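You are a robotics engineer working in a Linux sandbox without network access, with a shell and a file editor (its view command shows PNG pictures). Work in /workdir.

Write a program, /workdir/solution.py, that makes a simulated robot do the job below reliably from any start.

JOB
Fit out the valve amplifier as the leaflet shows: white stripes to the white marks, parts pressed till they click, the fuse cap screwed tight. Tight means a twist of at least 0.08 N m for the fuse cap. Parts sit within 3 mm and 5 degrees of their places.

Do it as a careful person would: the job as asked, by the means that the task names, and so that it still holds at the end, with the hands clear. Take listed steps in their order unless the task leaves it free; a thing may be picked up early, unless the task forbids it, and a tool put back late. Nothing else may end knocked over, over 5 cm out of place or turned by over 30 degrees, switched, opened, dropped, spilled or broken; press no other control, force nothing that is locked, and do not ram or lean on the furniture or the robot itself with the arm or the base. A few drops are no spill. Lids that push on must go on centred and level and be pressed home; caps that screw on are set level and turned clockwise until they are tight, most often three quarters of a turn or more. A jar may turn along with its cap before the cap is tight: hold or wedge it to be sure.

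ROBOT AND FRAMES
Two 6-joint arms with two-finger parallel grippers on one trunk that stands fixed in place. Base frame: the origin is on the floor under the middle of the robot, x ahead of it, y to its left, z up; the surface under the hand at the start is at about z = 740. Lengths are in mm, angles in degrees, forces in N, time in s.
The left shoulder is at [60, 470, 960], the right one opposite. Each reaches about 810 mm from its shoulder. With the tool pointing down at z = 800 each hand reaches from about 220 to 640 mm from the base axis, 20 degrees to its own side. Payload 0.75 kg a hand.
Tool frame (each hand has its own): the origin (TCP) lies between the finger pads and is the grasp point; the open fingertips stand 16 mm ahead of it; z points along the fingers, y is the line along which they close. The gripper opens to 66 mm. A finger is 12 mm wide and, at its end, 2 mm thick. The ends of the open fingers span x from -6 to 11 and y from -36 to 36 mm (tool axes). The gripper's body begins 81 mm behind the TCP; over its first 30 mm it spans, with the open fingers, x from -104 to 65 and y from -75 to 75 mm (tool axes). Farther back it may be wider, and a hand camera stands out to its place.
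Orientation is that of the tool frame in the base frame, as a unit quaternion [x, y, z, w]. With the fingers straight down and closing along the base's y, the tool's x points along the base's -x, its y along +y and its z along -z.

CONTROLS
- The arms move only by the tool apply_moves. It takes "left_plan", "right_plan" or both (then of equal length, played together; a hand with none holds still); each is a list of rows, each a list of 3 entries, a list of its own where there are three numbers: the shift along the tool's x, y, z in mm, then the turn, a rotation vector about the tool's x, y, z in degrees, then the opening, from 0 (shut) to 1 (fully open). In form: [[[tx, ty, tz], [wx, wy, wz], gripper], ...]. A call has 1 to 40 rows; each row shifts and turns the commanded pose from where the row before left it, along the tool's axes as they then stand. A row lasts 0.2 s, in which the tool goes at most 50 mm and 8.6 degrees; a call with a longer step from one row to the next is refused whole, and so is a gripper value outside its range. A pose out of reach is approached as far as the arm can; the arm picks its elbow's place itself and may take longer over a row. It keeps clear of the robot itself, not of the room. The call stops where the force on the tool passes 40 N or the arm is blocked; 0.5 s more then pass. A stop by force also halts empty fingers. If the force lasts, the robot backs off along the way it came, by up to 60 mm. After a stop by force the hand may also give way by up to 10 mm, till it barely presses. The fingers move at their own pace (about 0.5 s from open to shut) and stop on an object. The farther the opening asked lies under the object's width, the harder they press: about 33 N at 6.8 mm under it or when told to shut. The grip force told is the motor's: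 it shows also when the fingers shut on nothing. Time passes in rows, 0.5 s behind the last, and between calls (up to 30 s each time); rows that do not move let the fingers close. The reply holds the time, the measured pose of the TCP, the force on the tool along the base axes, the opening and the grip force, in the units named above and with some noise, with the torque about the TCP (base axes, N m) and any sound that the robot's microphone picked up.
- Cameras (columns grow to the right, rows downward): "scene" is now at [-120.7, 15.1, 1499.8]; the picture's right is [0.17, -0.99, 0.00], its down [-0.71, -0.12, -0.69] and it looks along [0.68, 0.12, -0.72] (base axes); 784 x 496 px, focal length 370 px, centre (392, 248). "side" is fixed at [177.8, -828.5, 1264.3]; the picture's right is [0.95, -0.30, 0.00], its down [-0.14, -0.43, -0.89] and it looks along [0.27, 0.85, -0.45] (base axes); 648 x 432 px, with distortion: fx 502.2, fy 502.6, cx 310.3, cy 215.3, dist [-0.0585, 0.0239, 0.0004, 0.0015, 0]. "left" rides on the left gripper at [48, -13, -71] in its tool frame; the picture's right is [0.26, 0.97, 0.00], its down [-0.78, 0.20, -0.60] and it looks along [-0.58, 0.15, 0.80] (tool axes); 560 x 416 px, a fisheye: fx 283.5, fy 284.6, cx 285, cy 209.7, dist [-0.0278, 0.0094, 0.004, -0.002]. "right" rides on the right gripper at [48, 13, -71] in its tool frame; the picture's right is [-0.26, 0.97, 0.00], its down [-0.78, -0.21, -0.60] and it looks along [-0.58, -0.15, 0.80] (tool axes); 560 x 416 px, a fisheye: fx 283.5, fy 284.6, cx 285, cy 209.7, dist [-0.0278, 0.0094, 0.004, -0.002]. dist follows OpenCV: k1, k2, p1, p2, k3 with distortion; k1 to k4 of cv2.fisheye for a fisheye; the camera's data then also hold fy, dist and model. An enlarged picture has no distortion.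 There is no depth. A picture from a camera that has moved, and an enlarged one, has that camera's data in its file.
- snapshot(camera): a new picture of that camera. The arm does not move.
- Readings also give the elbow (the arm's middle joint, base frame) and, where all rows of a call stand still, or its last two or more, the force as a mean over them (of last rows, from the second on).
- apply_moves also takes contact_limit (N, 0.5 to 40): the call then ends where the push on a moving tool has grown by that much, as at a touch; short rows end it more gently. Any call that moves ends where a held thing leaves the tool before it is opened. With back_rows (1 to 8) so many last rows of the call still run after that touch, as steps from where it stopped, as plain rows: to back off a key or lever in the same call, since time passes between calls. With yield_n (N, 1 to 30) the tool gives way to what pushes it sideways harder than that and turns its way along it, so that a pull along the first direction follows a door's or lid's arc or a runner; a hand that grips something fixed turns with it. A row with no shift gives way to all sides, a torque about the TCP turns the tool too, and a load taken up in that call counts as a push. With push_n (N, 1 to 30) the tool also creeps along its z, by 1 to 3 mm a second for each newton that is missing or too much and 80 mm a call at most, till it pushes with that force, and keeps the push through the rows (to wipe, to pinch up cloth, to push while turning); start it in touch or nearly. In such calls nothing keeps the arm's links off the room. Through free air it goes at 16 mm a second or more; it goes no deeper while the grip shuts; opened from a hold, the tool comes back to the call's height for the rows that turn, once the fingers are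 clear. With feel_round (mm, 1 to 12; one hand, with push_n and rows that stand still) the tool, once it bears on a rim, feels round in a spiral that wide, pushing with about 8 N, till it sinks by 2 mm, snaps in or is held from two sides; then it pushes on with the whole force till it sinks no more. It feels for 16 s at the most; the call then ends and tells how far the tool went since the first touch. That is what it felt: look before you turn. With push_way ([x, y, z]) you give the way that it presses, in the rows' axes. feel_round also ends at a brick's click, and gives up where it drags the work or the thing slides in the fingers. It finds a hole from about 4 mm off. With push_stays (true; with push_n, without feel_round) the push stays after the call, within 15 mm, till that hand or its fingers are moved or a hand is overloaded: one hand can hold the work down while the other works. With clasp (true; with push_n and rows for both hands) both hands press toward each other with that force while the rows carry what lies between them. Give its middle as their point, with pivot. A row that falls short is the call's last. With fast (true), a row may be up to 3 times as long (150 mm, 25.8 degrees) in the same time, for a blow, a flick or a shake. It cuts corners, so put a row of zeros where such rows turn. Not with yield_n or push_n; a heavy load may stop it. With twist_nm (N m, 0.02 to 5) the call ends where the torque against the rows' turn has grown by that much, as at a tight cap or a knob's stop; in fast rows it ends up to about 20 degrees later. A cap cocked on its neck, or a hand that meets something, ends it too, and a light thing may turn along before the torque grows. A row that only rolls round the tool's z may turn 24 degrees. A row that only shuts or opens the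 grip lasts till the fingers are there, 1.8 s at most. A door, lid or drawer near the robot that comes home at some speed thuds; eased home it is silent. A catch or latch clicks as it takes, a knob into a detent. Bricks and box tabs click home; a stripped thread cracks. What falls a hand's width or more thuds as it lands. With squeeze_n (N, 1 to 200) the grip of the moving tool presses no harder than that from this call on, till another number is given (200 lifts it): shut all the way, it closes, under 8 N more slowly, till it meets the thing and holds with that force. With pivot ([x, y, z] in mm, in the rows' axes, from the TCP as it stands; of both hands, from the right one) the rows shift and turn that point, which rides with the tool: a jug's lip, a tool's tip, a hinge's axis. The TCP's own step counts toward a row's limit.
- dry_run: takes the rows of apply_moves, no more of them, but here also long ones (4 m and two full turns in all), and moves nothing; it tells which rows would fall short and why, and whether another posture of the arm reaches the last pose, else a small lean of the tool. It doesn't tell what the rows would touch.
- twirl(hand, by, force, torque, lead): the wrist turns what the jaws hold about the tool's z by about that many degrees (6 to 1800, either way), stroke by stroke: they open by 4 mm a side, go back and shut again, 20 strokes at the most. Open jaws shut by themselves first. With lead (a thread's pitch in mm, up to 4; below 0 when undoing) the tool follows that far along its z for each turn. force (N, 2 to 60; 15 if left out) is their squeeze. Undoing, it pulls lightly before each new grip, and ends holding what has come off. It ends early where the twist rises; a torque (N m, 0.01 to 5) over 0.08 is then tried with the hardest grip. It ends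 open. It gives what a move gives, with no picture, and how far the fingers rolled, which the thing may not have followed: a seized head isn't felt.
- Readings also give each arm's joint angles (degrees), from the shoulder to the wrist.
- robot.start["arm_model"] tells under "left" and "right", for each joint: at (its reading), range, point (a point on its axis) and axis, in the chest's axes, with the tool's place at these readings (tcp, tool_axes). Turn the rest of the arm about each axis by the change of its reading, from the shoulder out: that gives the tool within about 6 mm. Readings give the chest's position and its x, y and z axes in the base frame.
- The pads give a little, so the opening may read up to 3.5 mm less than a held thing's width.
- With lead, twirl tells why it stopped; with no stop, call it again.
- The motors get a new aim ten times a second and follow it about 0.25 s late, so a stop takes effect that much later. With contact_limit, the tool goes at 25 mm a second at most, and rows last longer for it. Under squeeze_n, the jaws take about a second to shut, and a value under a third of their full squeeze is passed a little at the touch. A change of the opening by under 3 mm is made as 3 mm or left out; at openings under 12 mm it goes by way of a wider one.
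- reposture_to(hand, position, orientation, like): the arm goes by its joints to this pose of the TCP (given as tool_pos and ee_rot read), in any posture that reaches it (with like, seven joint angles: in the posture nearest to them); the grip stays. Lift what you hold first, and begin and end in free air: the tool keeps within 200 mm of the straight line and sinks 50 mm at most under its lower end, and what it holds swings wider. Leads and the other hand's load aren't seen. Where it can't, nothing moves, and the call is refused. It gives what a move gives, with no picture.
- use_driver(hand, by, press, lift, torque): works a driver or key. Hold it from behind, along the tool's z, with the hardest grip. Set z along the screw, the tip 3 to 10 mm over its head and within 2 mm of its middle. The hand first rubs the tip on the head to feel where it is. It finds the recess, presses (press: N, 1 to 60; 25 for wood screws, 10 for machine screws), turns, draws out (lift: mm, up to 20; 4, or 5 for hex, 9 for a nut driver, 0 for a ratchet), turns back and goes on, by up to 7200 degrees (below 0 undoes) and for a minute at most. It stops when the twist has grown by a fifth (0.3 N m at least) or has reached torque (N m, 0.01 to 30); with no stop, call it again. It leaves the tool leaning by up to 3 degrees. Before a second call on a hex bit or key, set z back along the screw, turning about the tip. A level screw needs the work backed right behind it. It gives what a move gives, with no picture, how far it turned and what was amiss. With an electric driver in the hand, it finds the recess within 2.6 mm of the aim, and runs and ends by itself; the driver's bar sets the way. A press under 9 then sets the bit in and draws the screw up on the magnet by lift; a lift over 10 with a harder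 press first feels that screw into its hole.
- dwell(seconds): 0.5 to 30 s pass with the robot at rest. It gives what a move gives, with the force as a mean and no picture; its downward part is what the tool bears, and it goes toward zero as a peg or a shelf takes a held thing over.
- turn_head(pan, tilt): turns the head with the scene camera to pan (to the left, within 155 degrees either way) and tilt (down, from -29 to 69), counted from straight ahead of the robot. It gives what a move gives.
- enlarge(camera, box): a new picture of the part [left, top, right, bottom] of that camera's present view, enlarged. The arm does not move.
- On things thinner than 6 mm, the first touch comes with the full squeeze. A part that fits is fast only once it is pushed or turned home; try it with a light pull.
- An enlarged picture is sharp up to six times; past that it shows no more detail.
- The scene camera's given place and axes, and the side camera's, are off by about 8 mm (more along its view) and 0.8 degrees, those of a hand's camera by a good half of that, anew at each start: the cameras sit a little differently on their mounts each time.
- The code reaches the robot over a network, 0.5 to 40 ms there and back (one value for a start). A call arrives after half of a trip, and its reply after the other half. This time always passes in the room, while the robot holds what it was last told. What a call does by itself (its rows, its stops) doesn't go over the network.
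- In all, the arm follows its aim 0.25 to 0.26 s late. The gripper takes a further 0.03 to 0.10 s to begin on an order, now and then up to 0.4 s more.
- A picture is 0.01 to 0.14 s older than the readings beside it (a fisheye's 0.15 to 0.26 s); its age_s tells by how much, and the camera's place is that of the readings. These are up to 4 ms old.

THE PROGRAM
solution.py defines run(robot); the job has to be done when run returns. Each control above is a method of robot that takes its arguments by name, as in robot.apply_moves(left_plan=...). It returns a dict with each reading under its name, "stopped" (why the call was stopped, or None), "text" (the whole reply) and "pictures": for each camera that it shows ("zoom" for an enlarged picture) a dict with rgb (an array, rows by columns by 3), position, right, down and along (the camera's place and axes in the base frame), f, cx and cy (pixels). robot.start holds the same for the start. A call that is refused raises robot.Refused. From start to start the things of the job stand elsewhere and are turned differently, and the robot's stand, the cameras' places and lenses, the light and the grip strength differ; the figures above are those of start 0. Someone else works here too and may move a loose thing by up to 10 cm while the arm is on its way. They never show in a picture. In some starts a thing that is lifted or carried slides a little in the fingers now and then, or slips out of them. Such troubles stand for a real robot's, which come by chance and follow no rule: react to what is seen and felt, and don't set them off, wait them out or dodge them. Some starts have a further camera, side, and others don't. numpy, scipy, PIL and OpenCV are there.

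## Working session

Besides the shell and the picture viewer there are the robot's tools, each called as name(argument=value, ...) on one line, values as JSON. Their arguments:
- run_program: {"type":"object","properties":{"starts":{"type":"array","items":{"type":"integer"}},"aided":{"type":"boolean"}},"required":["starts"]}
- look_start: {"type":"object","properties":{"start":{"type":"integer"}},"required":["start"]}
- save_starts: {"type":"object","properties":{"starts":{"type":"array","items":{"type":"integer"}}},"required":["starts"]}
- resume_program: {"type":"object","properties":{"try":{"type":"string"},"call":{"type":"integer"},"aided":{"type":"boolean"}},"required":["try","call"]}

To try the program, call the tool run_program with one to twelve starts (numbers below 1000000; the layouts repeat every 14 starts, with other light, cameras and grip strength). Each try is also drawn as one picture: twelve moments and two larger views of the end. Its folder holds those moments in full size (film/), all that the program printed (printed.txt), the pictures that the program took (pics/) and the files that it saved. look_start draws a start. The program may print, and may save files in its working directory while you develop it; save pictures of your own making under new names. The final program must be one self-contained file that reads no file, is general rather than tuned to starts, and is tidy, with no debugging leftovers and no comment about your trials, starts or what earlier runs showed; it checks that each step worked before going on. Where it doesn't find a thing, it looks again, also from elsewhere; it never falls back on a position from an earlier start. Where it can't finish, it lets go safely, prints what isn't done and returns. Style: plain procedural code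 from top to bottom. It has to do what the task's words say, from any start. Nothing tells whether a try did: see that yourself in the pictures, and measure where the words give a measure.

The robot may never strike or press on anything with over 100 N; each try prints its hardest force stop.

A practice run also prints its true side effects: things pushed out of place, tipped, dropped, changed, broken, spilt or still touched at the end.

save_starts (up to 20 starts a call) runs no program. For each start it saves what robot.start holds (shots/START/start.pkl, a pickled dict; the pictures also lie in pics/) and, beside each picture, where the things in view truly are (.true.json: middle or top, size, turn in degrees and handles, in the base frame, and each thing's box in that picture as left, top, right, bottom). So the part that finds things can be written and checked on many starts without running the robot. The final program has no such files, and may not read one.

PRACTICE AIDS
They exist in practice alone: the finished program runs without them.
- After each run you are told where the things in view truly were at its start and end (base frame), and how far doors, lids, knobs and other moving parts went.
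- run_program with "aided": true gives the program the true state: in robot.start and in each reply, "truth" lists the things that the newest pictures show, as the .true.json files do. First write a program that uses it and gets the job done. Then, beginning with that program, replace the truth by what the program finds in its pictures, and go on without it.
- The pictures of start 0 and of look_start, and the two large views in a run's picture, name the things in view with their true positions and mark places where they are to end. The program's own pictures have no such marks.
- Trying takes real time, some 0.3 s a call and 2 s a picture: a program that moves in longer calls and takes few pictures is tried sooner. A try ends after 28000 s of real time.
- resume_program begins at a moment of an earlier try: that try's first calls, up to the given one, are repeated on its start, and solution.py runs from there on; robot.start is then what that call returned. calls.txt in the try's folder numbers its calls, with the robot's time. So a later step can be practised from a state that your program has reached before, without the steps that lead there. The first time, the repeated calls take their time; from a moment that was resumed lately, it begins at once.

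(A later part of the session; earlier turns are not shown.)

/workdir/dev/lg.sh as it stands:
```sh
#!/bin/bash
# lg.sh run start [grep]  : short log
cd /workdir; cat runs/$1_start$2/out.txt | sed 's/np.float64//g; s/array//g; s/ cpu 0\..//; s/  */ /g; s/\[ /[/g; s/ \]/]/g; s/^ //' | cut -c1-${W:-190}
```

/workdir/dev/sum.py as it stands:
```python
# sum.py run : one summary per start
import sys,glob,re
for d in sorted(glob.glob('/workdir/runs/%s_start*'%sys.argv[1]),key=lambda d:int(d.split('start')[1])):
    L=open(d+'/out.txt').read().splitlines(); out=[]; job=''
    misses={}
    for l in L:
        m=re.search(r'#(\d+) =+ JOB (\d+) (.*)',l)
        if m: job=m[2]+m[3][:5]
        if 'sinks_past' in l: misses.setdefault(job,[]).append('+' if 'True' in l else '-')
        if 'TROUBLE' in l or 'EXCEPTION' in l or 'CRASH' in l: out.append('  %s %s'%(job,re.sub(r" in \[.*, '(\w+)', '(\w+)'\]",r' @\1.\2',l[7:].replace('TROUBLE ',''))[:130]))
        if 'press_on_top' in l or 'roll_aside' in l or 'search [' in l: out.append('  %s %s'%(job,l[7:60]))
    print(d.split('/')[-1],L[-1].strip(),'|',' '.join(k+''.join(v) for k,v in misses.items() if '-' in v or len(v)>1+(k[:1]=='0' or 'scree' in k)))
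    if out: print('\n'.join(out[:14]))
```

run_program(starts=[43,46,47,49,50,53,54])

```text
start 43: the program ran to its end; ended at 1346 s after 775 calls; force stops 0; side effects: none; picture: runs/031_start43/film.png
truly, at the start (base frame, mm): amplifier chassis middle [602.0, 58.0, 789.0], turned -95.0 degrees; fuse middle [558.0, -207.0, 764.0], turned -91.0 degrees; transformer cover middle [554.0, -362.0, 776.0], turned -91.0 degrees; large valve middle [628.0, 436.0, 767.0], turned -137.0 degrees; large valve middle [532.0, 294.0, 767.0], turned -9.0 degrees; brown-based valve middle [787.0, 455.0, 755.0], turned 177.0 degrees; small valve middle [759.0, 403.0, 750.0], turned -116.0 degrees; small valve middle [557.0, 374.0, 758.0], turned -11.0 degrees; valve screen middle [446.0, 413.0, 766.0], turned 100.0 degrees; valve screen middle [331.0, 275.0, 758.0], turned 68.0 degrees; capacitor middle [602.0, -184.0, 763.0], turned -39.0 degrees; capacitor middle [676.0, -284.0, 763.0], turned -106.0 degrees; grey knob middle [426.0, -109.0, 749.0], turned -131.0 degrees; black knob middle [508.0, -283.0, 757.0], turned 77.0 degrees; grey knob middle [471.0, -338.0, 757.0], turned 39.0 degrees; fuse cap middle [645.0, -382.0, 760.0], turned -104.0 degrees
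truly, at the end (base frame, mm): amplifier chassis middle [345.0, 26.0, 789.0], turned -90.0 degrees; fuse middle [407.0, -92.0, 804.0], turned 177.0 degrees; transformer cover middle [396.0, 131.0, 816.0], turned 90.0 degrees; large valve middle [333.0, -14.0, 848.0], turned -90.0 degrees; large valve middle [333.0, 66.0, 848.0], turned -90.0 degrees; brown-based valve middle [405.0, 56.0, 838.0], turned -90.0 degrees; small valve middle [327.0, -79.0, 824.0], turned -91.0 degrees; small valve middle [327.0, 131.0, 824.0], turned -90.0 degrees; valve screen middle [327.0, -79.0, 826.0], turned 150.0 degrees; valve screen middle [327.0, 131.0, 826.0], turned 137.0 degrees; capacitor middle [408.0, 1.0, 818.0], turned 161.0 degrees; capacitor middle [408.0, -47.0, 819.0], turned -77.0 degrees; grey knob middle [275.0, 101.0, 800.0], turned -91.0 degrees; black knob middle [275.0, 26.0, 800.0], turned -90.0 degrees; grey knob middle [275.0, -49.0, 800.0], turned -88.0 degrees; fuse cap middle [407.0, -92.0, 813.0], turned -145.0 degrees
Trouble: the seat of the large valve is out of reach.
The amplifier is fitted out.

start 46: the program ran to its end; ended at 535 s after 316 calls; force stops 0; side effects: none; picture: runs/031_start46/film.png
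truly, at the start (base frame, mm): amplifier chassis middle [576.0, 23.0, 789.0], turned 175.0 degrees; fuse middle [555.0, -180.0, 764.0], turned -90.0 degrees; transformer cover middle [553.0, -358.0, 776.0], turned -111.0 degrees; large valve middle [528.0, 251.0, 768.0], turned -61.0 degrees; large valve middle [709.0, 436.0, 767.0], turned -4.0 degrees; brown-based valve middle [579.0, 148.0, 755.0], turned -113.0 degrees; small valve middle [602.0, 383.0, 758.0], turned 31.0 degrees; small valve middle [584.0, 459.0, 758.0], turned 29.0 degrees; valve screen middle [453.0, 452.0, 766.0], turned 2.0 degrees; valve screen middle [467.0, 320.0, 786.0], turned -89.0 degrees; capacitor middle [656.0, -195.0, 763.0], turned -131.0 degrees; capacitor middle [700.0, -320.0, 763.0], turned -179.0 degrees; grey knob middle [428.0, -182.0, 757.0], turned 54.0 degrees; black knob middle [469.0, -292.0, 757.0], turned 149.0 degrees; grey knob middle [314.0, -237.0, 749.0], turned 107.0 degrees; fuse cap middle [627.0, -335.0, 760.0], turned 68.0 degrees
truly, at the end (base frame, mm): amplifier chassis middle [416.0, 20.0, 789.0], turned 175.0 degrees; fuse middle [555.0, -180.0, 764.0], turned -90.0 degrees; transformer cover middle [516.0, -40.0, 816.0], turned -6.0 degrees; large valve middle [528.0, 251.0, 768.0], turned -61.0 degrees; large valve middle [709.0, 436.0, 767.0], turned -4.0 degrees; brown-based valve middle [579.0, 148.0, 755.0], turned -113.0 degrees; small valve middle [602.0, 383.0, 758.0], turned 31.0 degrees; small valve middle [584.0, 459.0, 758.0], turned 29.0 degrees; valve screen middle [453.0, 452.0, 766.0], turned 2.0 degrees; valve screen middle [467.0, 320.0, 786.0], turned -89.0 degrees; capacitor middle [654.0, -197.0, 763.0], turned -132.0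 degrees; capacitor middle [697.0, -320.0, 763.0], turned 179.0 degrees; grey knob middle [428.0, -182.0, 757.0], turned 54.0 degrees; black knob middle [469.0, -292.0, 757.0], turned 149.0 degrees; grey knob middle [314.0, -237.0, 749.0], turned 107.0 degrees; fuse cap middle [627.0, -335.0, 760.0], turned 68.0 degrees
Trouble: a move was stopped (stopped in row 3 (left hand): the arm was blocked; the commanded pose is now the measured one).
Trouble: a move was stopped (stopped in row 2 (left hand): the arm was blocked; the commanded pose is now the measured one).
Trouble: the grasp on the transformer cover missed.
Trouble: the fuse is not to be seen.
Trouble: a thing is not in view.
Trouble: a thing is not in view.
Trouble: a thing is not in view.
Trouble: the fuse is not to be seen.
Trouble: the fuse is not to be seen.
Trouble: the fuse is not to be seen.
Trouble: a thing is not in view.
Giving up: a step failed again and again.
Not done: the fuse is not fitted; the fuse cap is not fitted; the fuse cap is not screwed tight; the capacitor is not fitted; the capacitor is not fitted; the small valve is not fitted; the small valve is not fitted; the brown-based valve is not fitted; the screen is not fitted; the screen is not fitted; the large valve is not fitted; the large valve is not fitted; the black knob is not fitted; the grey knob is not fitted; the grey knob is not fitted.

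start 47: the program ran to its end; ended at 1332 s after 791 calls; force stops 0; side effects: none; picture: runs/031_start47/film.png
truly, at the start (base frame, mm): amplifier chassis middle [535.0, 50.0, 789.0], turned -153.0 degrees; fuse middle [555.0, -180.0, 764.0], turned -90.0 degrees; transformer cover middle [555.0, -335.0, 776.0], turned -90.0 degrees; large valve middle [589.0, 402.0, 767.0], turned 37.0 degrees; large valve middle [700.0, 305.0, 767.0], turned -163.0 degrees; brown-based valve middle [646.0, 433.0, 762.0], turned -98.0 degrees; small valve middle [543.0, 295.0, 758.0], turned -110.0 degrees; small valve middle [770.0, 436.0, 750.0], turned 142.0 degrees; valve screen middle [336.0, 280.0, 758.0], turned 42.0 degrees; valve screen middle [454.0, 387.0, 766.0], turned -65.0 degrees; capacitor middle [605.0, -231.0, 763.0], turned -144.0 degrees; capacitor middle [665.0, -381.0, 763.0], turned 155.0 degrees; grey knob middle [377.0, -173.0, 749.0], turned 120.0 degrees; black knob middle [480.0, -291.0, 757.0], turned -37.0 degrees; grey knob middle [483.0, -358.0, 757.0], turned -125.0 degrees; fuse cap middle [612.0, -166.0, 760.0], turned -44.0 degrees
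truly, at the end (base frame, mm): amplifier chassis middle [413.0, 23.0, 789.0], turned -168.0 degrees; fuse middle [310.0, -62.0, 804.0], turned 102.0 degrees; transformer cover middle [526.0, -6.0, 816.0], turned 12.0 degrees; large valve middle [449.0, 43.0, 848.0], turned -168.0 degrees; large valve middle [371.0, 27.0, 848.0], turned -168.0 degrees; brown-based valve middle [454.0, -30.0, 838.0], turned -168.0 degrees; small valve middle [512.0, 62.0, 824.0], turned -168.0 degrees; small valve middle [306.0, 19.0, 824.0], turned -168.0 degrees; valve screen middle [306.0, 19.0, 826.0], turned 11.0 degrees; valve screen middle [512.0, 62.0, 826.0], turned 144.0 degrees; capacitor middle [401.0, -44.0, 819.0], turned -90.0 degrees; capacitor middle [354.0, -53.0, 818.0], turned -151.0 degrees; grey knob middle [325.0, 76.0, 800.0], turned -167.0 degrees; black knob middle [398.0, 92.0, 800.0], turned -169.0 degrees; grey knob middle [472.0, 107.0, 800.0], turned -168.0 degrees; fuse cap middle [310.0, -62.0, 813.0], turned -148.0 degrees
Trouble: the screen is not where it was.
The amplifier is fitted out.

start 49: the program ran to its end; ended at 1677 s after 997 calls; force stops 0; side effects: none; picture: runs/031_start49/film.png
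truly, at the start (base frame, mm): amplifier chassis middle [547.0, 84.0, 789.0], turned 178.0 degrees; fuse middle [531.0, -199.0, 764.0], turned -81.0 degrees; transformer cover middle [641.0, -214.0, 776.0], turned -150.0 degrees; large valve middle [520.0, 263.0, 771.0], turned 140.0 degrees; large valve middle [613.0, 469.0, 767.0], turned 141.0 degrees; brown-based valve middle [713.0, 437.0, 766.0], turned -84.0 degrees; small valve middle [669.0, 331.0, 758.0], turned -144.0 degrees; small valve middle [568.0, 340.0, 758.0], turned 83.0 degrees; valve screen middle [485.0, 374.0, 766.0], turned -17.0 degrees; valve screen middle [319.0, 233.0, 758.0], turned -95.0 degrees; capacitor middle [687.0, -307.0, 763.0], turned 123.0 degrees; capacitor middle [642.0, -367.0, 763.0], turned 98.0 degrees; grey knob middle [392.0, -83.0, 749.0], turned 66.0 degrees; black knob middle [469.0, -307.0, 757.0], turned 124.0 degrees; grey knob middle [462.0, -411.0, 757.0], turned -35.0 degrees; fuse cap middle [549.0, -356.0, 760.0], turned -154.0 degrees
truly, at the end (base frame, mm): amplifier chassis middle [397.0, 33.0, 789.0], turned -178.0 degrees; fuse middle [282.0, -34.0, 804.0], turned 131.0 degrees; transformer cover middle [504.0, -14.0, 816.0], turned -178.0 degrees; large valve middle [436.0, 46.0, 848.0], turned -177.0 degrees; large valve middle [356.0, 43.0, 848.0], turned -177.0 degrees; brown-based valve middle [429.0, -26.0, 838.0], turned -177.0 degrees; small valve middle [291.0, 46.0, 824.0], turned -177.0 degrees; small valve middle [501.0, 55.0, 824.0], turned -177.0 degrees; valve screen middle [291.0, 46.0, 826.0], turned 179.0 degrees; valve screen middle [501.0, 55.0, 826.0], turned 106.0 degrees; capacitor middle [327.0, -32.0, 818.0], turned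 99.0 degrees; capacitor middle [375.0, -30.0, 818.0], turned -68.0 degrees; grey knob middle [469.0, 106.0, 800.0], turned -167.0 degrees; black knob middle [394.0, 103.0, 800.0], turned -180.0 degrees; grey knob middle [319.0, 99.0, 800.0], turned -178.0 degrees; fuse cap middle [282.0, -34.0, 813.0], turned 20.0 degrees
Trouble: the grasp on the transformer cover missed.
Trouble: a move was stopped (stopped in row 7 (right hand): the held thing left the tool; the commanded pose is now the measured one).
Trouble: a move was stopped (stopped in row 7 (right hand): the held thing left the tool; the commanded pose is now the measured one).
Trouble: the seat of the small valve is out of reach.
Trouble: the seat of the small valve is out of reach.
Trouble: there is no free way for the arm.
The amplifier is fitted out.

start 50: the program ran to its end; ended at 1403 s after 765 calls; force stops 0; side effects: none; picture: runs/031_start50/film.png
truly, at the start (base frame, mm): amplifier chassis middle [554.0, 2.0, 789.0], turned -92.0 degrees; fuse middle [571.0, -241.0, 764.0], turned -93.0 degrees; transformer cover middle [635.0, -258.0, 776.0], turned 0.0 degrees; large valve middle [685.0, 419.0, 767.0], turned -173.0 degrees; large valve middle [704.0, 244.0, 768.0], turned 89.0 degrees; brown-based valve middle [583.0, 318.0, 763.0], turned -138.0 degrees; small valve middle [523.0, 264.0, 758.0], turned 150.0 degrees; small valve middle [532.0, 308.0, 758.0], turned 120.0 degrees; valve screen middle [354.0, 454.0, 758.0], turned 78.0 degrees; valve screen middle [327.0, 277.0, 758.0], turned -107.0 degrees; capacitor middle [699.0, -253.0, 763.0], turned -65.0 degrees; capacitor middle [530.0, -413.0, 763.0], turned -141.0 degrees; grey knob middle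 [338.0, -143.0, 749.0], turned 88.0 degrees; black knob middle [463.0, -303.0, 757.0], turned -67.0 degrees; grey knob middle [356.0, -362.0, 749.0], turned 101.0 degrees; fuse cap middle [538.0, -308.0, 760.0], turned -87.0 degrees
truly, at the end (base frame, mm): amplifier chassis middle [342.0, 23.0, 789.0], turned -90.0 degrees; fuse middle [404.0, -95.0, 804.0], turned 177.0 degrees; transformer cover middle [394.0, 128.0, 816.0], turned -90.0 degrees; large valve middle [330.0, -17.0, 848.0], turned -90.0 degrees; large valve middle [330.0, 63.0, 848.0], turned -90.0 degrees; brown-based valve middle [402.0, 53.0, 838.0], turned -90.0 degrees; small valve middle [324.0, 128.0, 824.0], turned -90.0 degrees; small valve middle [324.0, -82.0, 824.0], turned -90.0 degrees; valve screen middle [324.0, -82.0, 826.0], turned -91.0 degrees; valve screen middle [324.0, 128.0, 826.0], turned 58.0 degrees; capacitor middle [404.0, -50.0, 818.0], turned -149.0 degrees; capacitor middle [404.0, -3.0, 818.0], turned 144.0 degrees; grey knob middle [272.0, 98.0, 800.0], turned -89.0 degrees; black knob middle [272.0, 23.0, 800.0], turned -89.0 degrees; grey knob middle [272.0, -52.0, 800.0], turned -88.0 degrees; fuse cap middle [404.0, -95.0, 813.0], turned 141.0 degrees
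Trouble: the seat of the small valve is out of reach.
The amplifier is fitted out.

start 53: the program ran to its end; ended at 1580 s after 930 calls; force stops 0; side effects: none; picture: runs/031_start53/film.png
truly, at the start (base frame, mm): amplifier chassis middle [553.0, 47.0, 789.0], turned -88.0 degrees; fuse middle [570.0, -187.0, 764.0], turned -93.0 degrees; transformer cover middle [542.0, -354.0, 776.0], turned -151.0 degrees; large valve middle [585.0, 456.0, 767.0], turned 121.0 degrees; large valve middle [702.0, 277.0, 768.0], turned 33.0 degrees; brown-based valve middle [599.0, 328.0, 763.0], turned 152.0 degrees; small valve middle [553.0, 341.0, 758.0], turned 94.0 degrees; small valve middle [751.0, 375.0, 750.0], turned 47.0 degrees; valve screen middle [366.0, 334.0, 758.0], turned 93.0 degrees; valve screen middle [308.0, 222.0, 758.0], turned 162.0 degrees; capacitor middle [659.0, -264.0, 763.0], turned 122.0 degrees; capacitor middle [674.0, -356.0, 763.0], turned -174.0 degrees; grey knob middle [363.0, -106.0, 749.0], turned -82.0 degrees; black knob middle [465.0, -261.0, 757.0], turned -113.0 degrees; grey knob middle [327.0, -264.0, 749.0], turned 101.0 degrees; fuse cap middle [583.0, -153.0, 760.0], turned -83.0 degrees
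truly, at the end (base frame, mm): amplifier chassis middle [338.0, 46.0, 789.0], turned -90.0 degrees; fuse middle [399.0, -72.0, 804.0], turned 177.0 degrees; transformer cover middle [391.0, 150.0, 816.0], turned 90.0 degrees; large valve middle [327.0, 86.0, 848.0], turned -91.0 degrees; large valve middle [326.0, 6.0, 848.0], turned -90.0 degrees; brown-based valve middle [398.0, 76.0, 838.0], turned -91.0 degrees; small valve middle [321.0, 151.0, 824.0], turned -91.0 degrees; small valve middle [319.0, -59.0, 824.0], turned -90.0 degrees; valve screen middle [319.0, -59.0, 826.0], turned 92.0 degrees; valve screen middle [321.0, 151.0, 826.0], turned 64.0 degrees; capacitor middle [400.0, -27.0, 818.0], turned 110.0 degrees; capacitor middle [400.0, 21.0, 818.0], turned 96.0 degrees; grey knob middle [269.0, 122.0, 800.0], turned -91.0 degrees; black knob middle [268.0, 47.0, 800.0], turned -92.0 degrees; grey knob middle [327.0, -264.0, 749.0], turned 101.0 degrees; fuse cap middle [399.0, -72.0, 813.0], turned 79.0 degrees
Trouble: the small valve was not taken over.
Trouble: the large valve was not taken over.
Trouble: the grey knob is not where it was.
Trouble: the grey knob is not where it was.
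Trouble: the grey knob is not to be seen.
Trouble: the grey knob is not where it was.
Trouble: the grey knob is not where it was.
Trouble: the grey knob is not where it was.
Trouble: the grey knob is not where it was.
Trouble: the grey knob is not to be seen.
Giving up: a step failed again and again.
Not done: the grey knob is not fitted.

start 54: the program ran to its end; ended at 1355 s after 774 calls; force stops 0; side effects: none; picture: runs/031_start54/film.png
truly, at the start (base frame, mm): amplifier chassis middle [545.0, 50.0, 789.0], turned -89.0 degrees; fuse middle [570.0, -176.0, 764.0], turned -90.0 degrees; transformer cover middle [574.0, -362.0, 776.0], turned -87.0 degrees; large valve middle [523.0, 281.0, 768.0], turned -152.0 degrees; large valve middle [707.0, 364.0, 768.0], turned 81.0 degrees; brown-based valve middle [602.0, 344.0, 763.0], turned -166.0 degrees; small valve middle [566.0, 336.0, 758.0], turned -133.0 degrees; small valve middle [643.0, 223.0, 750.0], turned -88.0 degrees; valve screen middle [450.0, 496.0, 765.0], turned -104.0 degrees; valve screen middle [448.0, 445.0, 765.0], turned 48.0 degrees; capacitor middle [623.0, -191.0, 763.0], turned 117.0 degrees; capacitor middle [703.0, -195.0, 763.0], turned 152.0 degrees; grey knob middle [311.0, -122.0, 749.0], turned 67.0 degrees; black knob middle [451.0, -289.0, 757.0], turned -94.0 degrees; grey knob middle [460.0, -371.0, 757.0], turned 129.0 degrees; fuse cap middle [624.0, -300.0, 760.0], turned -14.0 degrees
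truly, at the end (base frame, mm): amplifier chassis middle [341.0, 52.0, 789.0], turned -91.0 degrees; fuse middle [401.0, -68.0, 804.0], turned 179.0 degrees; transformer cover middle [394.0, 155.0, 816.0], turned 89.0 degrees; large valve middle [329.0, 92.0, 848.0], turned -91.0 degrees; large valve middle [328.0, 12.0, 848.0], turned -92.0 degrees; brown-based valve middle [401.0, 81.0, 838.0], turned -90.0 degrees; small valve middle [321.0, -53.0, 824.0], turned -91.0 degrees; small valve middle [325.0, 157.0, 824.0], turned -91.0 degrees; valve screen middle [321.0, -53.0, 826.0], turned -85.0 degrees; valve screen middle [325.0, 157.0, 826.0], turned -167.0 degrees; capacitor middle [402.0, 25.0, 818.0], turned 132.0 degrees; capacitor middle [401.0, -23.0, 818.0], turned -160.0 degrees; grey knob middle [269.0, -22.0, 800.0], turned -94.0 degrees; black knob middle [271.0, 53.0, 800.0], turned -90.0 degrees; grey knob middle [272.0, 128.0, 800.0], turned -92.0 degrees; fuse cap middle [401.0, -67.0, 813.0], turned -93.0 degrees
Trouble: a place is out of reach.
Trouble: the seat of the grey knob is out of reach.
The amplifier is fitted out.
```

```bash
cd /workdir; python dev/sum.py 031
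```

```text
031_start43 1345.7 #775 END cpu 200.94 | 
  10large #582 the seat of the large valve is out of reach @seat_part.line_up
031_start46 534.8 #316 END cpu 144.78 | 
   #63 a move was stopped (stopped in row 3 (left hand): the arm was blocked; the commanded pose is now the measured one) @play.play
   #90 a move was stopped (stopped in row 2 (left hand): the arm was blocked; the commanded pose is now the measured one) @play.play
  0trans #114 the grasp on the transformer cover missed @take_short.pick_up
  1fuse #184 the fuse is not to be seen @loose.search
  1fuse #194 a thing is not in view @find_trays.largest_patch
  1fuse #203 a thing is not in view @find_trays.largest_patch
  1fuse #212 a thing is not in view @find_trays.largest_patch
  1fuse #242 the fuse is not to be seen @loose.search
  1fuse #273 the fuse is not to be seen @loose.search
  1fuse #304 the fuse is not to be seen @loose.search
  1fuse #314 a thing is not in view @find_trays.largest_patch
  1fuse #314 a step failed again and again @run.persist
031_start47 1332.4 #791 END cpu 177.65 | 
  6small #349 roll_aside [] [-19.   14.7  -0. ] cpu 11.6
  8scree #450 the screen is not where it was @look_closely.look_closely
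  8scree #528 press_on_top []  cpu 0.4
  11large #634 search []  cpu 2.3
031_start49 1677.2 #997 END cpu 273.53 | 5small---+ 10large-+
  0trans #101 the grasp on the transformer cover missed @take_short.pick_up
  0trans #121 a move was stopped (stopped in row 7 (right hand): the held thing left the tool; the commanded pose is now the measured one) 
  2fuse  #227 press_on_top []  cpu 0.5
  4capac #307 a move was stopped (stopped in row 7 (right hand): the held thing left the tool; the commanded pose is now the measured one) 
  5small #385 the seat of the small valve is out of reach @seat_part.line_up
  6small #517 the seat of the small valve is out of reach @seat_part.line_up
  8scree #701 press_on_top []  cpu 0.5
  14grey  #965 there is no free way for the arm @line_up.travel
031_start50 1403.0 #765 END cpu 252.83 | 
  4capac #259 search []  cpu 1.3
  5small #328 the seat of the small valve is out of reach @seat_part.line_up
031_start53 1580.2 #930 END cpu 236.82 | 
  1fuse #183 press_on_top []  cpu 0.4
  5small #343 the small valve was not taken over @take_long.hand_over
  10large #628 the large valve was not taken over @take_long.hand_over
  14grey  #805 the grey knob is not where it was @look_closely.look_closely
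  14grey  #817 the grey knob is not where it was @look_closely.look_closely
  14grey  #848 the grey knob is not to be seen @loose.search
  14grey  #860 the grey knob is not where it was @look_closely.look_closely
  14grey  #872 the grey knob is not where it was @look_closely.look_closely
  14grey  #884 the grey knob is not where it was @look_closely.look_closely
  14grey  #896 the grey knob is not where it was @look_closely.look_closely
  14grey  #927 the grey knob is not to be seen @loose.search
  14grey  #927 a step failed again and again @run.persist
031_start54 1354.8 #774 END cpu 238.84 | 2fuse ++ 13grey -+
  13grey  #697 a place is out of reach @straight.line
  13grey  #706 the seat of the grey knob is out of reach @seat_part.line_up
```

```bash
cd /workdir; sh dev/lg.sh 031 46 | grep -v 'camera_sighting\|CHECKP\|PRINT\|0 of 1' | head -70; ls runs/031_start46/*.jpg
```

```text
5.9 #7 fit v2 scene find_chassis score 0.21 sup 112 moved [-20.5 -3. -0. -0. -0. -0.2]
5.9 #7 fit v2 scene find_chassis score 0.64 sup 394 moved [15.2 1.8 -0. -0. -0. 0.3]
5.9 #7 fit v2 scene find_chassis score 0.16 sup 99 moved [12.2 19. -0. -0. -0. -3.2]
5.9 #7 fit v2 scene find_chassis score 0.23 sup 145 moved [-15.1 21.7 0. -0. 0. -0.3]
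72.0 #44 survey 13s 14 of 15 transfo/s79(547,-356) capacit/l86(695,-287) capacit/l66(671,-212) fuse ca/s86(619,-332) black k/s80(461,-289) brown-b/l66(541,163) large v/l61(488,222) large v/l
89.7 #46 choose_handles [] [('left', ([105., -18., 12.]), 7, 0.6), ('right', ([-30., 60., 12.]), 40, 1.6)]
113.1 #61 TEXT apply_moves stopped in row 3 (left hand): the arm was blocked; the commanded pose is now the measured one stopped in row 3 (left hand): the arm was blocked; the commanded pose
116.0 #63 TROUBLE a move was stopped (stopped in row 3 (left hand): the arm was blocked; the commanded pose is now the measured one) in ['draw_up', 'slide_chassis', 'drag', 'play', 'play']
126.8 #69 fit v24 scene check_chassis score 0.85 sup 543 moved [12. 1.4 0. 0. 0. -0.5]
126.8 #69 check_chassis [] ((13.2), ([438. , 20.5, 788. , 0. , 0. , 170.5]))
126.8 #75 survey 10s 14 of 15 transfo/s79(547,-356) capacit/l86(695,-287) capacit/l67(671,-212) fuse ca/s86(619,-332) black k/s81(461,-289) brown-b/l56(542,163) large v/l61(488,222) large v/
141.7 #77 choose_handles [] [('left', ([105., -18., 12.]), 0, 0.3), ('right', ([-105., 52., 26.]), 24, 0.6)]
160.0 #88 TEXT apply_moves stopped in row 2 (left hand): the arm was blocked; the commanded pose is now the measured one stopped in row 2 (left hand): the arm was blocked; the commanded pose
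162.7 #90 TROUBLE a move was stopped (stopped in row 2 (left hand): the arm was blocked; the commanded pose is now the measured one) in ['draw_up', 'slide_chassis', 'drag', 'play', 'play']
176.3 #98 fit v31 scene check_chassis score 0.86 sup 551 moved [7.6 -0.8 0. 0. 0. 0.6]
176.3 #98 check_chassis [] ((9.1), ([407.7, 22.6, 788. , 0. , 0. , 174.9]))
176.3 #104 survey 13s 14 of 15 transfo/s80(547,-356) capacit/l85(695,-287) capacit/l66(671,-212) fuse ca/s86(619,-332) black k/s81(461,-289) brown-b/l59(542,163) large v/l56(490,223) large v
176.3 #104 ======== JOB 0 transformer cover
176.3 #104 make_room [] 
196.0 #106 look_closely v38 transformer cover standing 14/4 47/41 47/41 moved [31. 44. 1.] 0
206.9 #112 close_on ['right', (58.0)] (False, 0.0)
209.2 #114 TROUBLE the grasp on the transformer cover missed in ['persist', 'fit_part', 'fit_part', 'take_short', 'pick_up']
214.1 #118 fit v39 scene check_chassis score 0.86 sup 552 moved [0. -0. -0. -0. 0. 0.]
214.1 #118 check_chassis [] ((0.0), ([407.7, 22.6, 788. , 0. , 0. , 174.9]))
214.1 #124 survey 13s 14 of 15 transfo/s84(561,-251) capacit/l85(692,-287) capacit/l66(669,-214) fuse ca/s82(619,-332) black k/s77(460,-289) brown-b/l59(541,163) large v/l56(490,223) large v
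214.1 #124 ======== JOB 0 transformer cover
214.1 #124 make_room [] 
234.0 #126 look_closely v46 transformer cover standing 97/82 97/82 97/82 moved [-1. 0. 0.] 0
243.3 #132 close_on ['right', (58.0)] (True, 57.4)
245.2 #133 pick_up [] ('transformer cover', 'right', 'z40 t-18 turn-0', 'cost 1.3', True, ([560.2, -251.6, 746.]), 'q', ([28.4, 39.8, 78.7, -16.9, 51. , 56.6])) cpu 2.2
249.7 #134 line_up ['right'] ('z40 t-18 turn0', 'q', ([40.1, 53. , 37.3, 13. , 76.9, -46.3]))
249.7 #135 fit v47 right chassis_fit score 0.71 sup 83 moved [-0. -0.2 -0.4 -0.4 -0.1 -0.1]
249.7 #137 fit v49 scene chassis_fit score 0.87 sup 353 moved [0.2 0. 0.2 -0. -0. -0.]
249.7 #137 fit v48 right load_seen score 0.56 sup 85 moved [0.1 0. 0.1 -1. -0.5 0.7]
249.7 #137 LOAD views 2 foot [2. -0.3 66.1] lean [-0.4 0.6] change [0.1 0. 0.1 -1. -0.5 0.7]
257.4 #143 bear_down ['right', 47.5, 0] (([0. , -0.5, 48. , -0.1, 0.1, 0.2]), 'F', ([2. , 1.5, 2.]), 'w', 57.4)
257.4 #143 sinks_past ['right', 51] True
257.4 #144 fit v50 right chassis_fit score 0.73 sup 84 moved [0. -0.4 -0.6 -0.3 -0.1 -0.1]
257.4 #146 fit v52 scene chassis_fit score 0.87 sup 352 moved [0.2 0. 0.2 -0. -0. -0.]
257.4 #146 fit v51 right load_seen score 0.57 sup 91 moved [0.1 0.1 0.1 0.8 0.2 -0.3]
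257.4 #146 LOAD views 2 foot [0.1 -0.2 48.3] lean [0.4 -0.6] change [0.1 0.1 0.1 0.8 0.2 -0.3]
257.4 #147 fit v53 right chassis_fit score 0.72 sup 81 moved [-0. -0.4 -0.2 -0.3 -0.1 -0.]
257.4 #149 fit v55 scene chassis_fit score 0.86 sup 352 moved [0.2 0. 0.2 -0. -0. -0.]
257.4 #149 fit v54 right load_seen score 0.56 sup 91 moved [0.1 0.1 0.1 0.8 0.2 -0.2]
257.4 #149 LOAD views 2 foot [0.2 -0.1 47.9] lean [0.3 -0.6] change [0.1 0.1 0.1 0.8 0.2 -0.2]
265.9 #155 bear_down ['right', 36.5, 0] (([0.4, 0.3, 35.6, 0.3, -0.1, 0.1]), 'F', ([-2.2, -2.1, 0.7]), 'w', 57.4)
265.9 #155 sinks_past ['right', 40] True
265.9 #156 fit v56 right chassis_fit score 0.71 sup 80 moved [0. -0.1 -0.8 -0.1 -0.1 -0.1]
265.9 #158 fit v58 scene chassis_fit score 0.87 sup 352 moved [0.1 -0. 0.1 -0. -0. -0.]
265.9 #158 fit v57 right load_seen score 0.54 sup 86 moved [-0.1 -0. -0. -0. 0.1 -0.1]
265.9 #158 LOAD views 2 foot [0.2 -0.1 36.1] lean [0. -0.1] change [-0.1 -0. -0. -0. 0.1 -0.1]
271.5 #159 bear_down ['right', -2] (([0.5, -1.1, -0.2, -0. , -0. , 0.4]), 'F', ([-0.4, 0.5, 2.8]), 'w', 57.4)
272.4 #160 bear_down ['right', (-0.3)] (([0.5, -0.7, -0.2, -0.1, 0.1, 0.2]), 'F', ([15.6, 13.4, -2.7]), 'w', 57.4)
272.4 #160 press_home ['right'] 
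275.0 #163 fit v59 right seat_error score 0.74 sup 73 moved [-0.2 -1.2 1.8 -0. -0. 0.]
275.0 #163 seat_error ['right'] 1.80
275.0 #163 ======== JOB 1 fuse
321.1 #184 TROUBLE the fuse is not to be seen in ['fit_part', 'fit_part', 'take_short', 'loose', 'search']
325.0 #188 fit v70 scene check_chassis score 0.86 sup 536 moved [0. 0. -0. 0. -0. -0.]
325.0 #188 check_chassis [] ((0.0), ([407.7, 22.6, 788. , 0. , 0. , 174.8]))
325.0 #194 TROUBLE a thing is not in view in ['run', 'run', 'persist', 'survey', 'find_trays', 'largest_patch']
329.3 #197 fit v77 scene check_chassis score 0.86 sup 537 moved [0. -0. -0. -0. 0. 0.]
329.3 #197 check_chassis [] ((0.0), ([407.7, 22.6, 788. , 0. , 0. , 174.9]))
329.3 #203 TROUBLE a thing is not in view in ['run', 'run', 'persist', 'survey', 'find_trays', 'largest_patch']
333.6 #206 fit v84 scene check_chassis score 0.86 sup 536 moved [-0. -0. -0. -0. 0. 0.]
333.6 #206 check_chassis [] ((0.0), ([407.7, 22.6, 788. , 0. , 0. , 174.9]))
333.6 #212 TROUBLE a thing is not in view in ['run', 'run', 'persist', 'survey', 'find_trays', 'largest_patch']
337.9 #215 fit v91 scene check_chassis score 0.86 sup 536 moved [-0. 0. -0. 0. -0. -0.]
337.9 #215 check_chassis [] ((0.0), ([407.7, 22.6, 788. , 0. , 0. , 174.9]))
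337.9 #221 survey 12s 13 of 14 capacit/l86(692,-287) capacit/l68(669,-214) fuse ca/s82(619,-332) black k/s77(460,-289) brown-b/l62(545,164) large v/l55(490,223) large v/l46(703,397) screen/l
runs/031_start46/survey0044.jpg
runs/031_start46/survey0075.jpg
runs/031_start46/survey0104.jpg
runs/031_start46/survey0124.jpg
runs/031_start46/survey0165.jpg
runs/031_start46/survey0167.jpg
runs/031_start46/survey0169.jpg
runs/031_start46/survey0171.jpg
runs/031_start46/survey0173.jpg
runs/031_start46/survey0175.jpg
runs/031_start46/survey0178.jpg
runs/031_start46/survey0180.jpg
runs/031_start46/survey0182.jpg
runs/031_start46/survey0184.jpg
runs/031_start46/survey0221.jpg
runs/031_start46/survey0223.jpg
runs/031_start46/survey0225.jpg
runs/031_start46/survey0227.jpg
runs/031_start46/survey0229.jpg
runs/031_start46/survey0231.jpg
runs/031_start46/survey0233.jpg
runs/031_start46/survey0236.jpg
runs/031_start46/survey0238.jpg
runs/031_start46/survey0240.jpg
runs/031_start46/survey0242.jpg
runs/031_start46/survey0252.jpg
runs/031_start46/survey0254.jpg
runs/031_start46/survey0256.jpg
runs/031_start46/survey0258.jpg
runs/031_start46/survey0260.jpg
runs/031_start46/survey0262.jpg
runs/031_start46/survey0264.jpg
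runs/031_start46/survey0267.jpg
runs/031_start46/survey0269.jpg
runs/031_start46/survey0271.jpg
runs/031_start46/survey0273.jpg
runs/031_start46/survey0283.jpg
runs/031_start46/survey0285.jpg
runs/031_start46/survey0287.jpg
runs/031_start46/survey0289.jpg
runs/031_start46/survey0291.jpg
runs/031_start46/survey0293.jpg
runs/031_start46/survey0295.jpg
runs/031_start46/survey0298.jpg
runs/031_start46/survey0300.jpg
runs/031_start46/survey0302.jpg
runs/031_start46/survey0304.jpg
```

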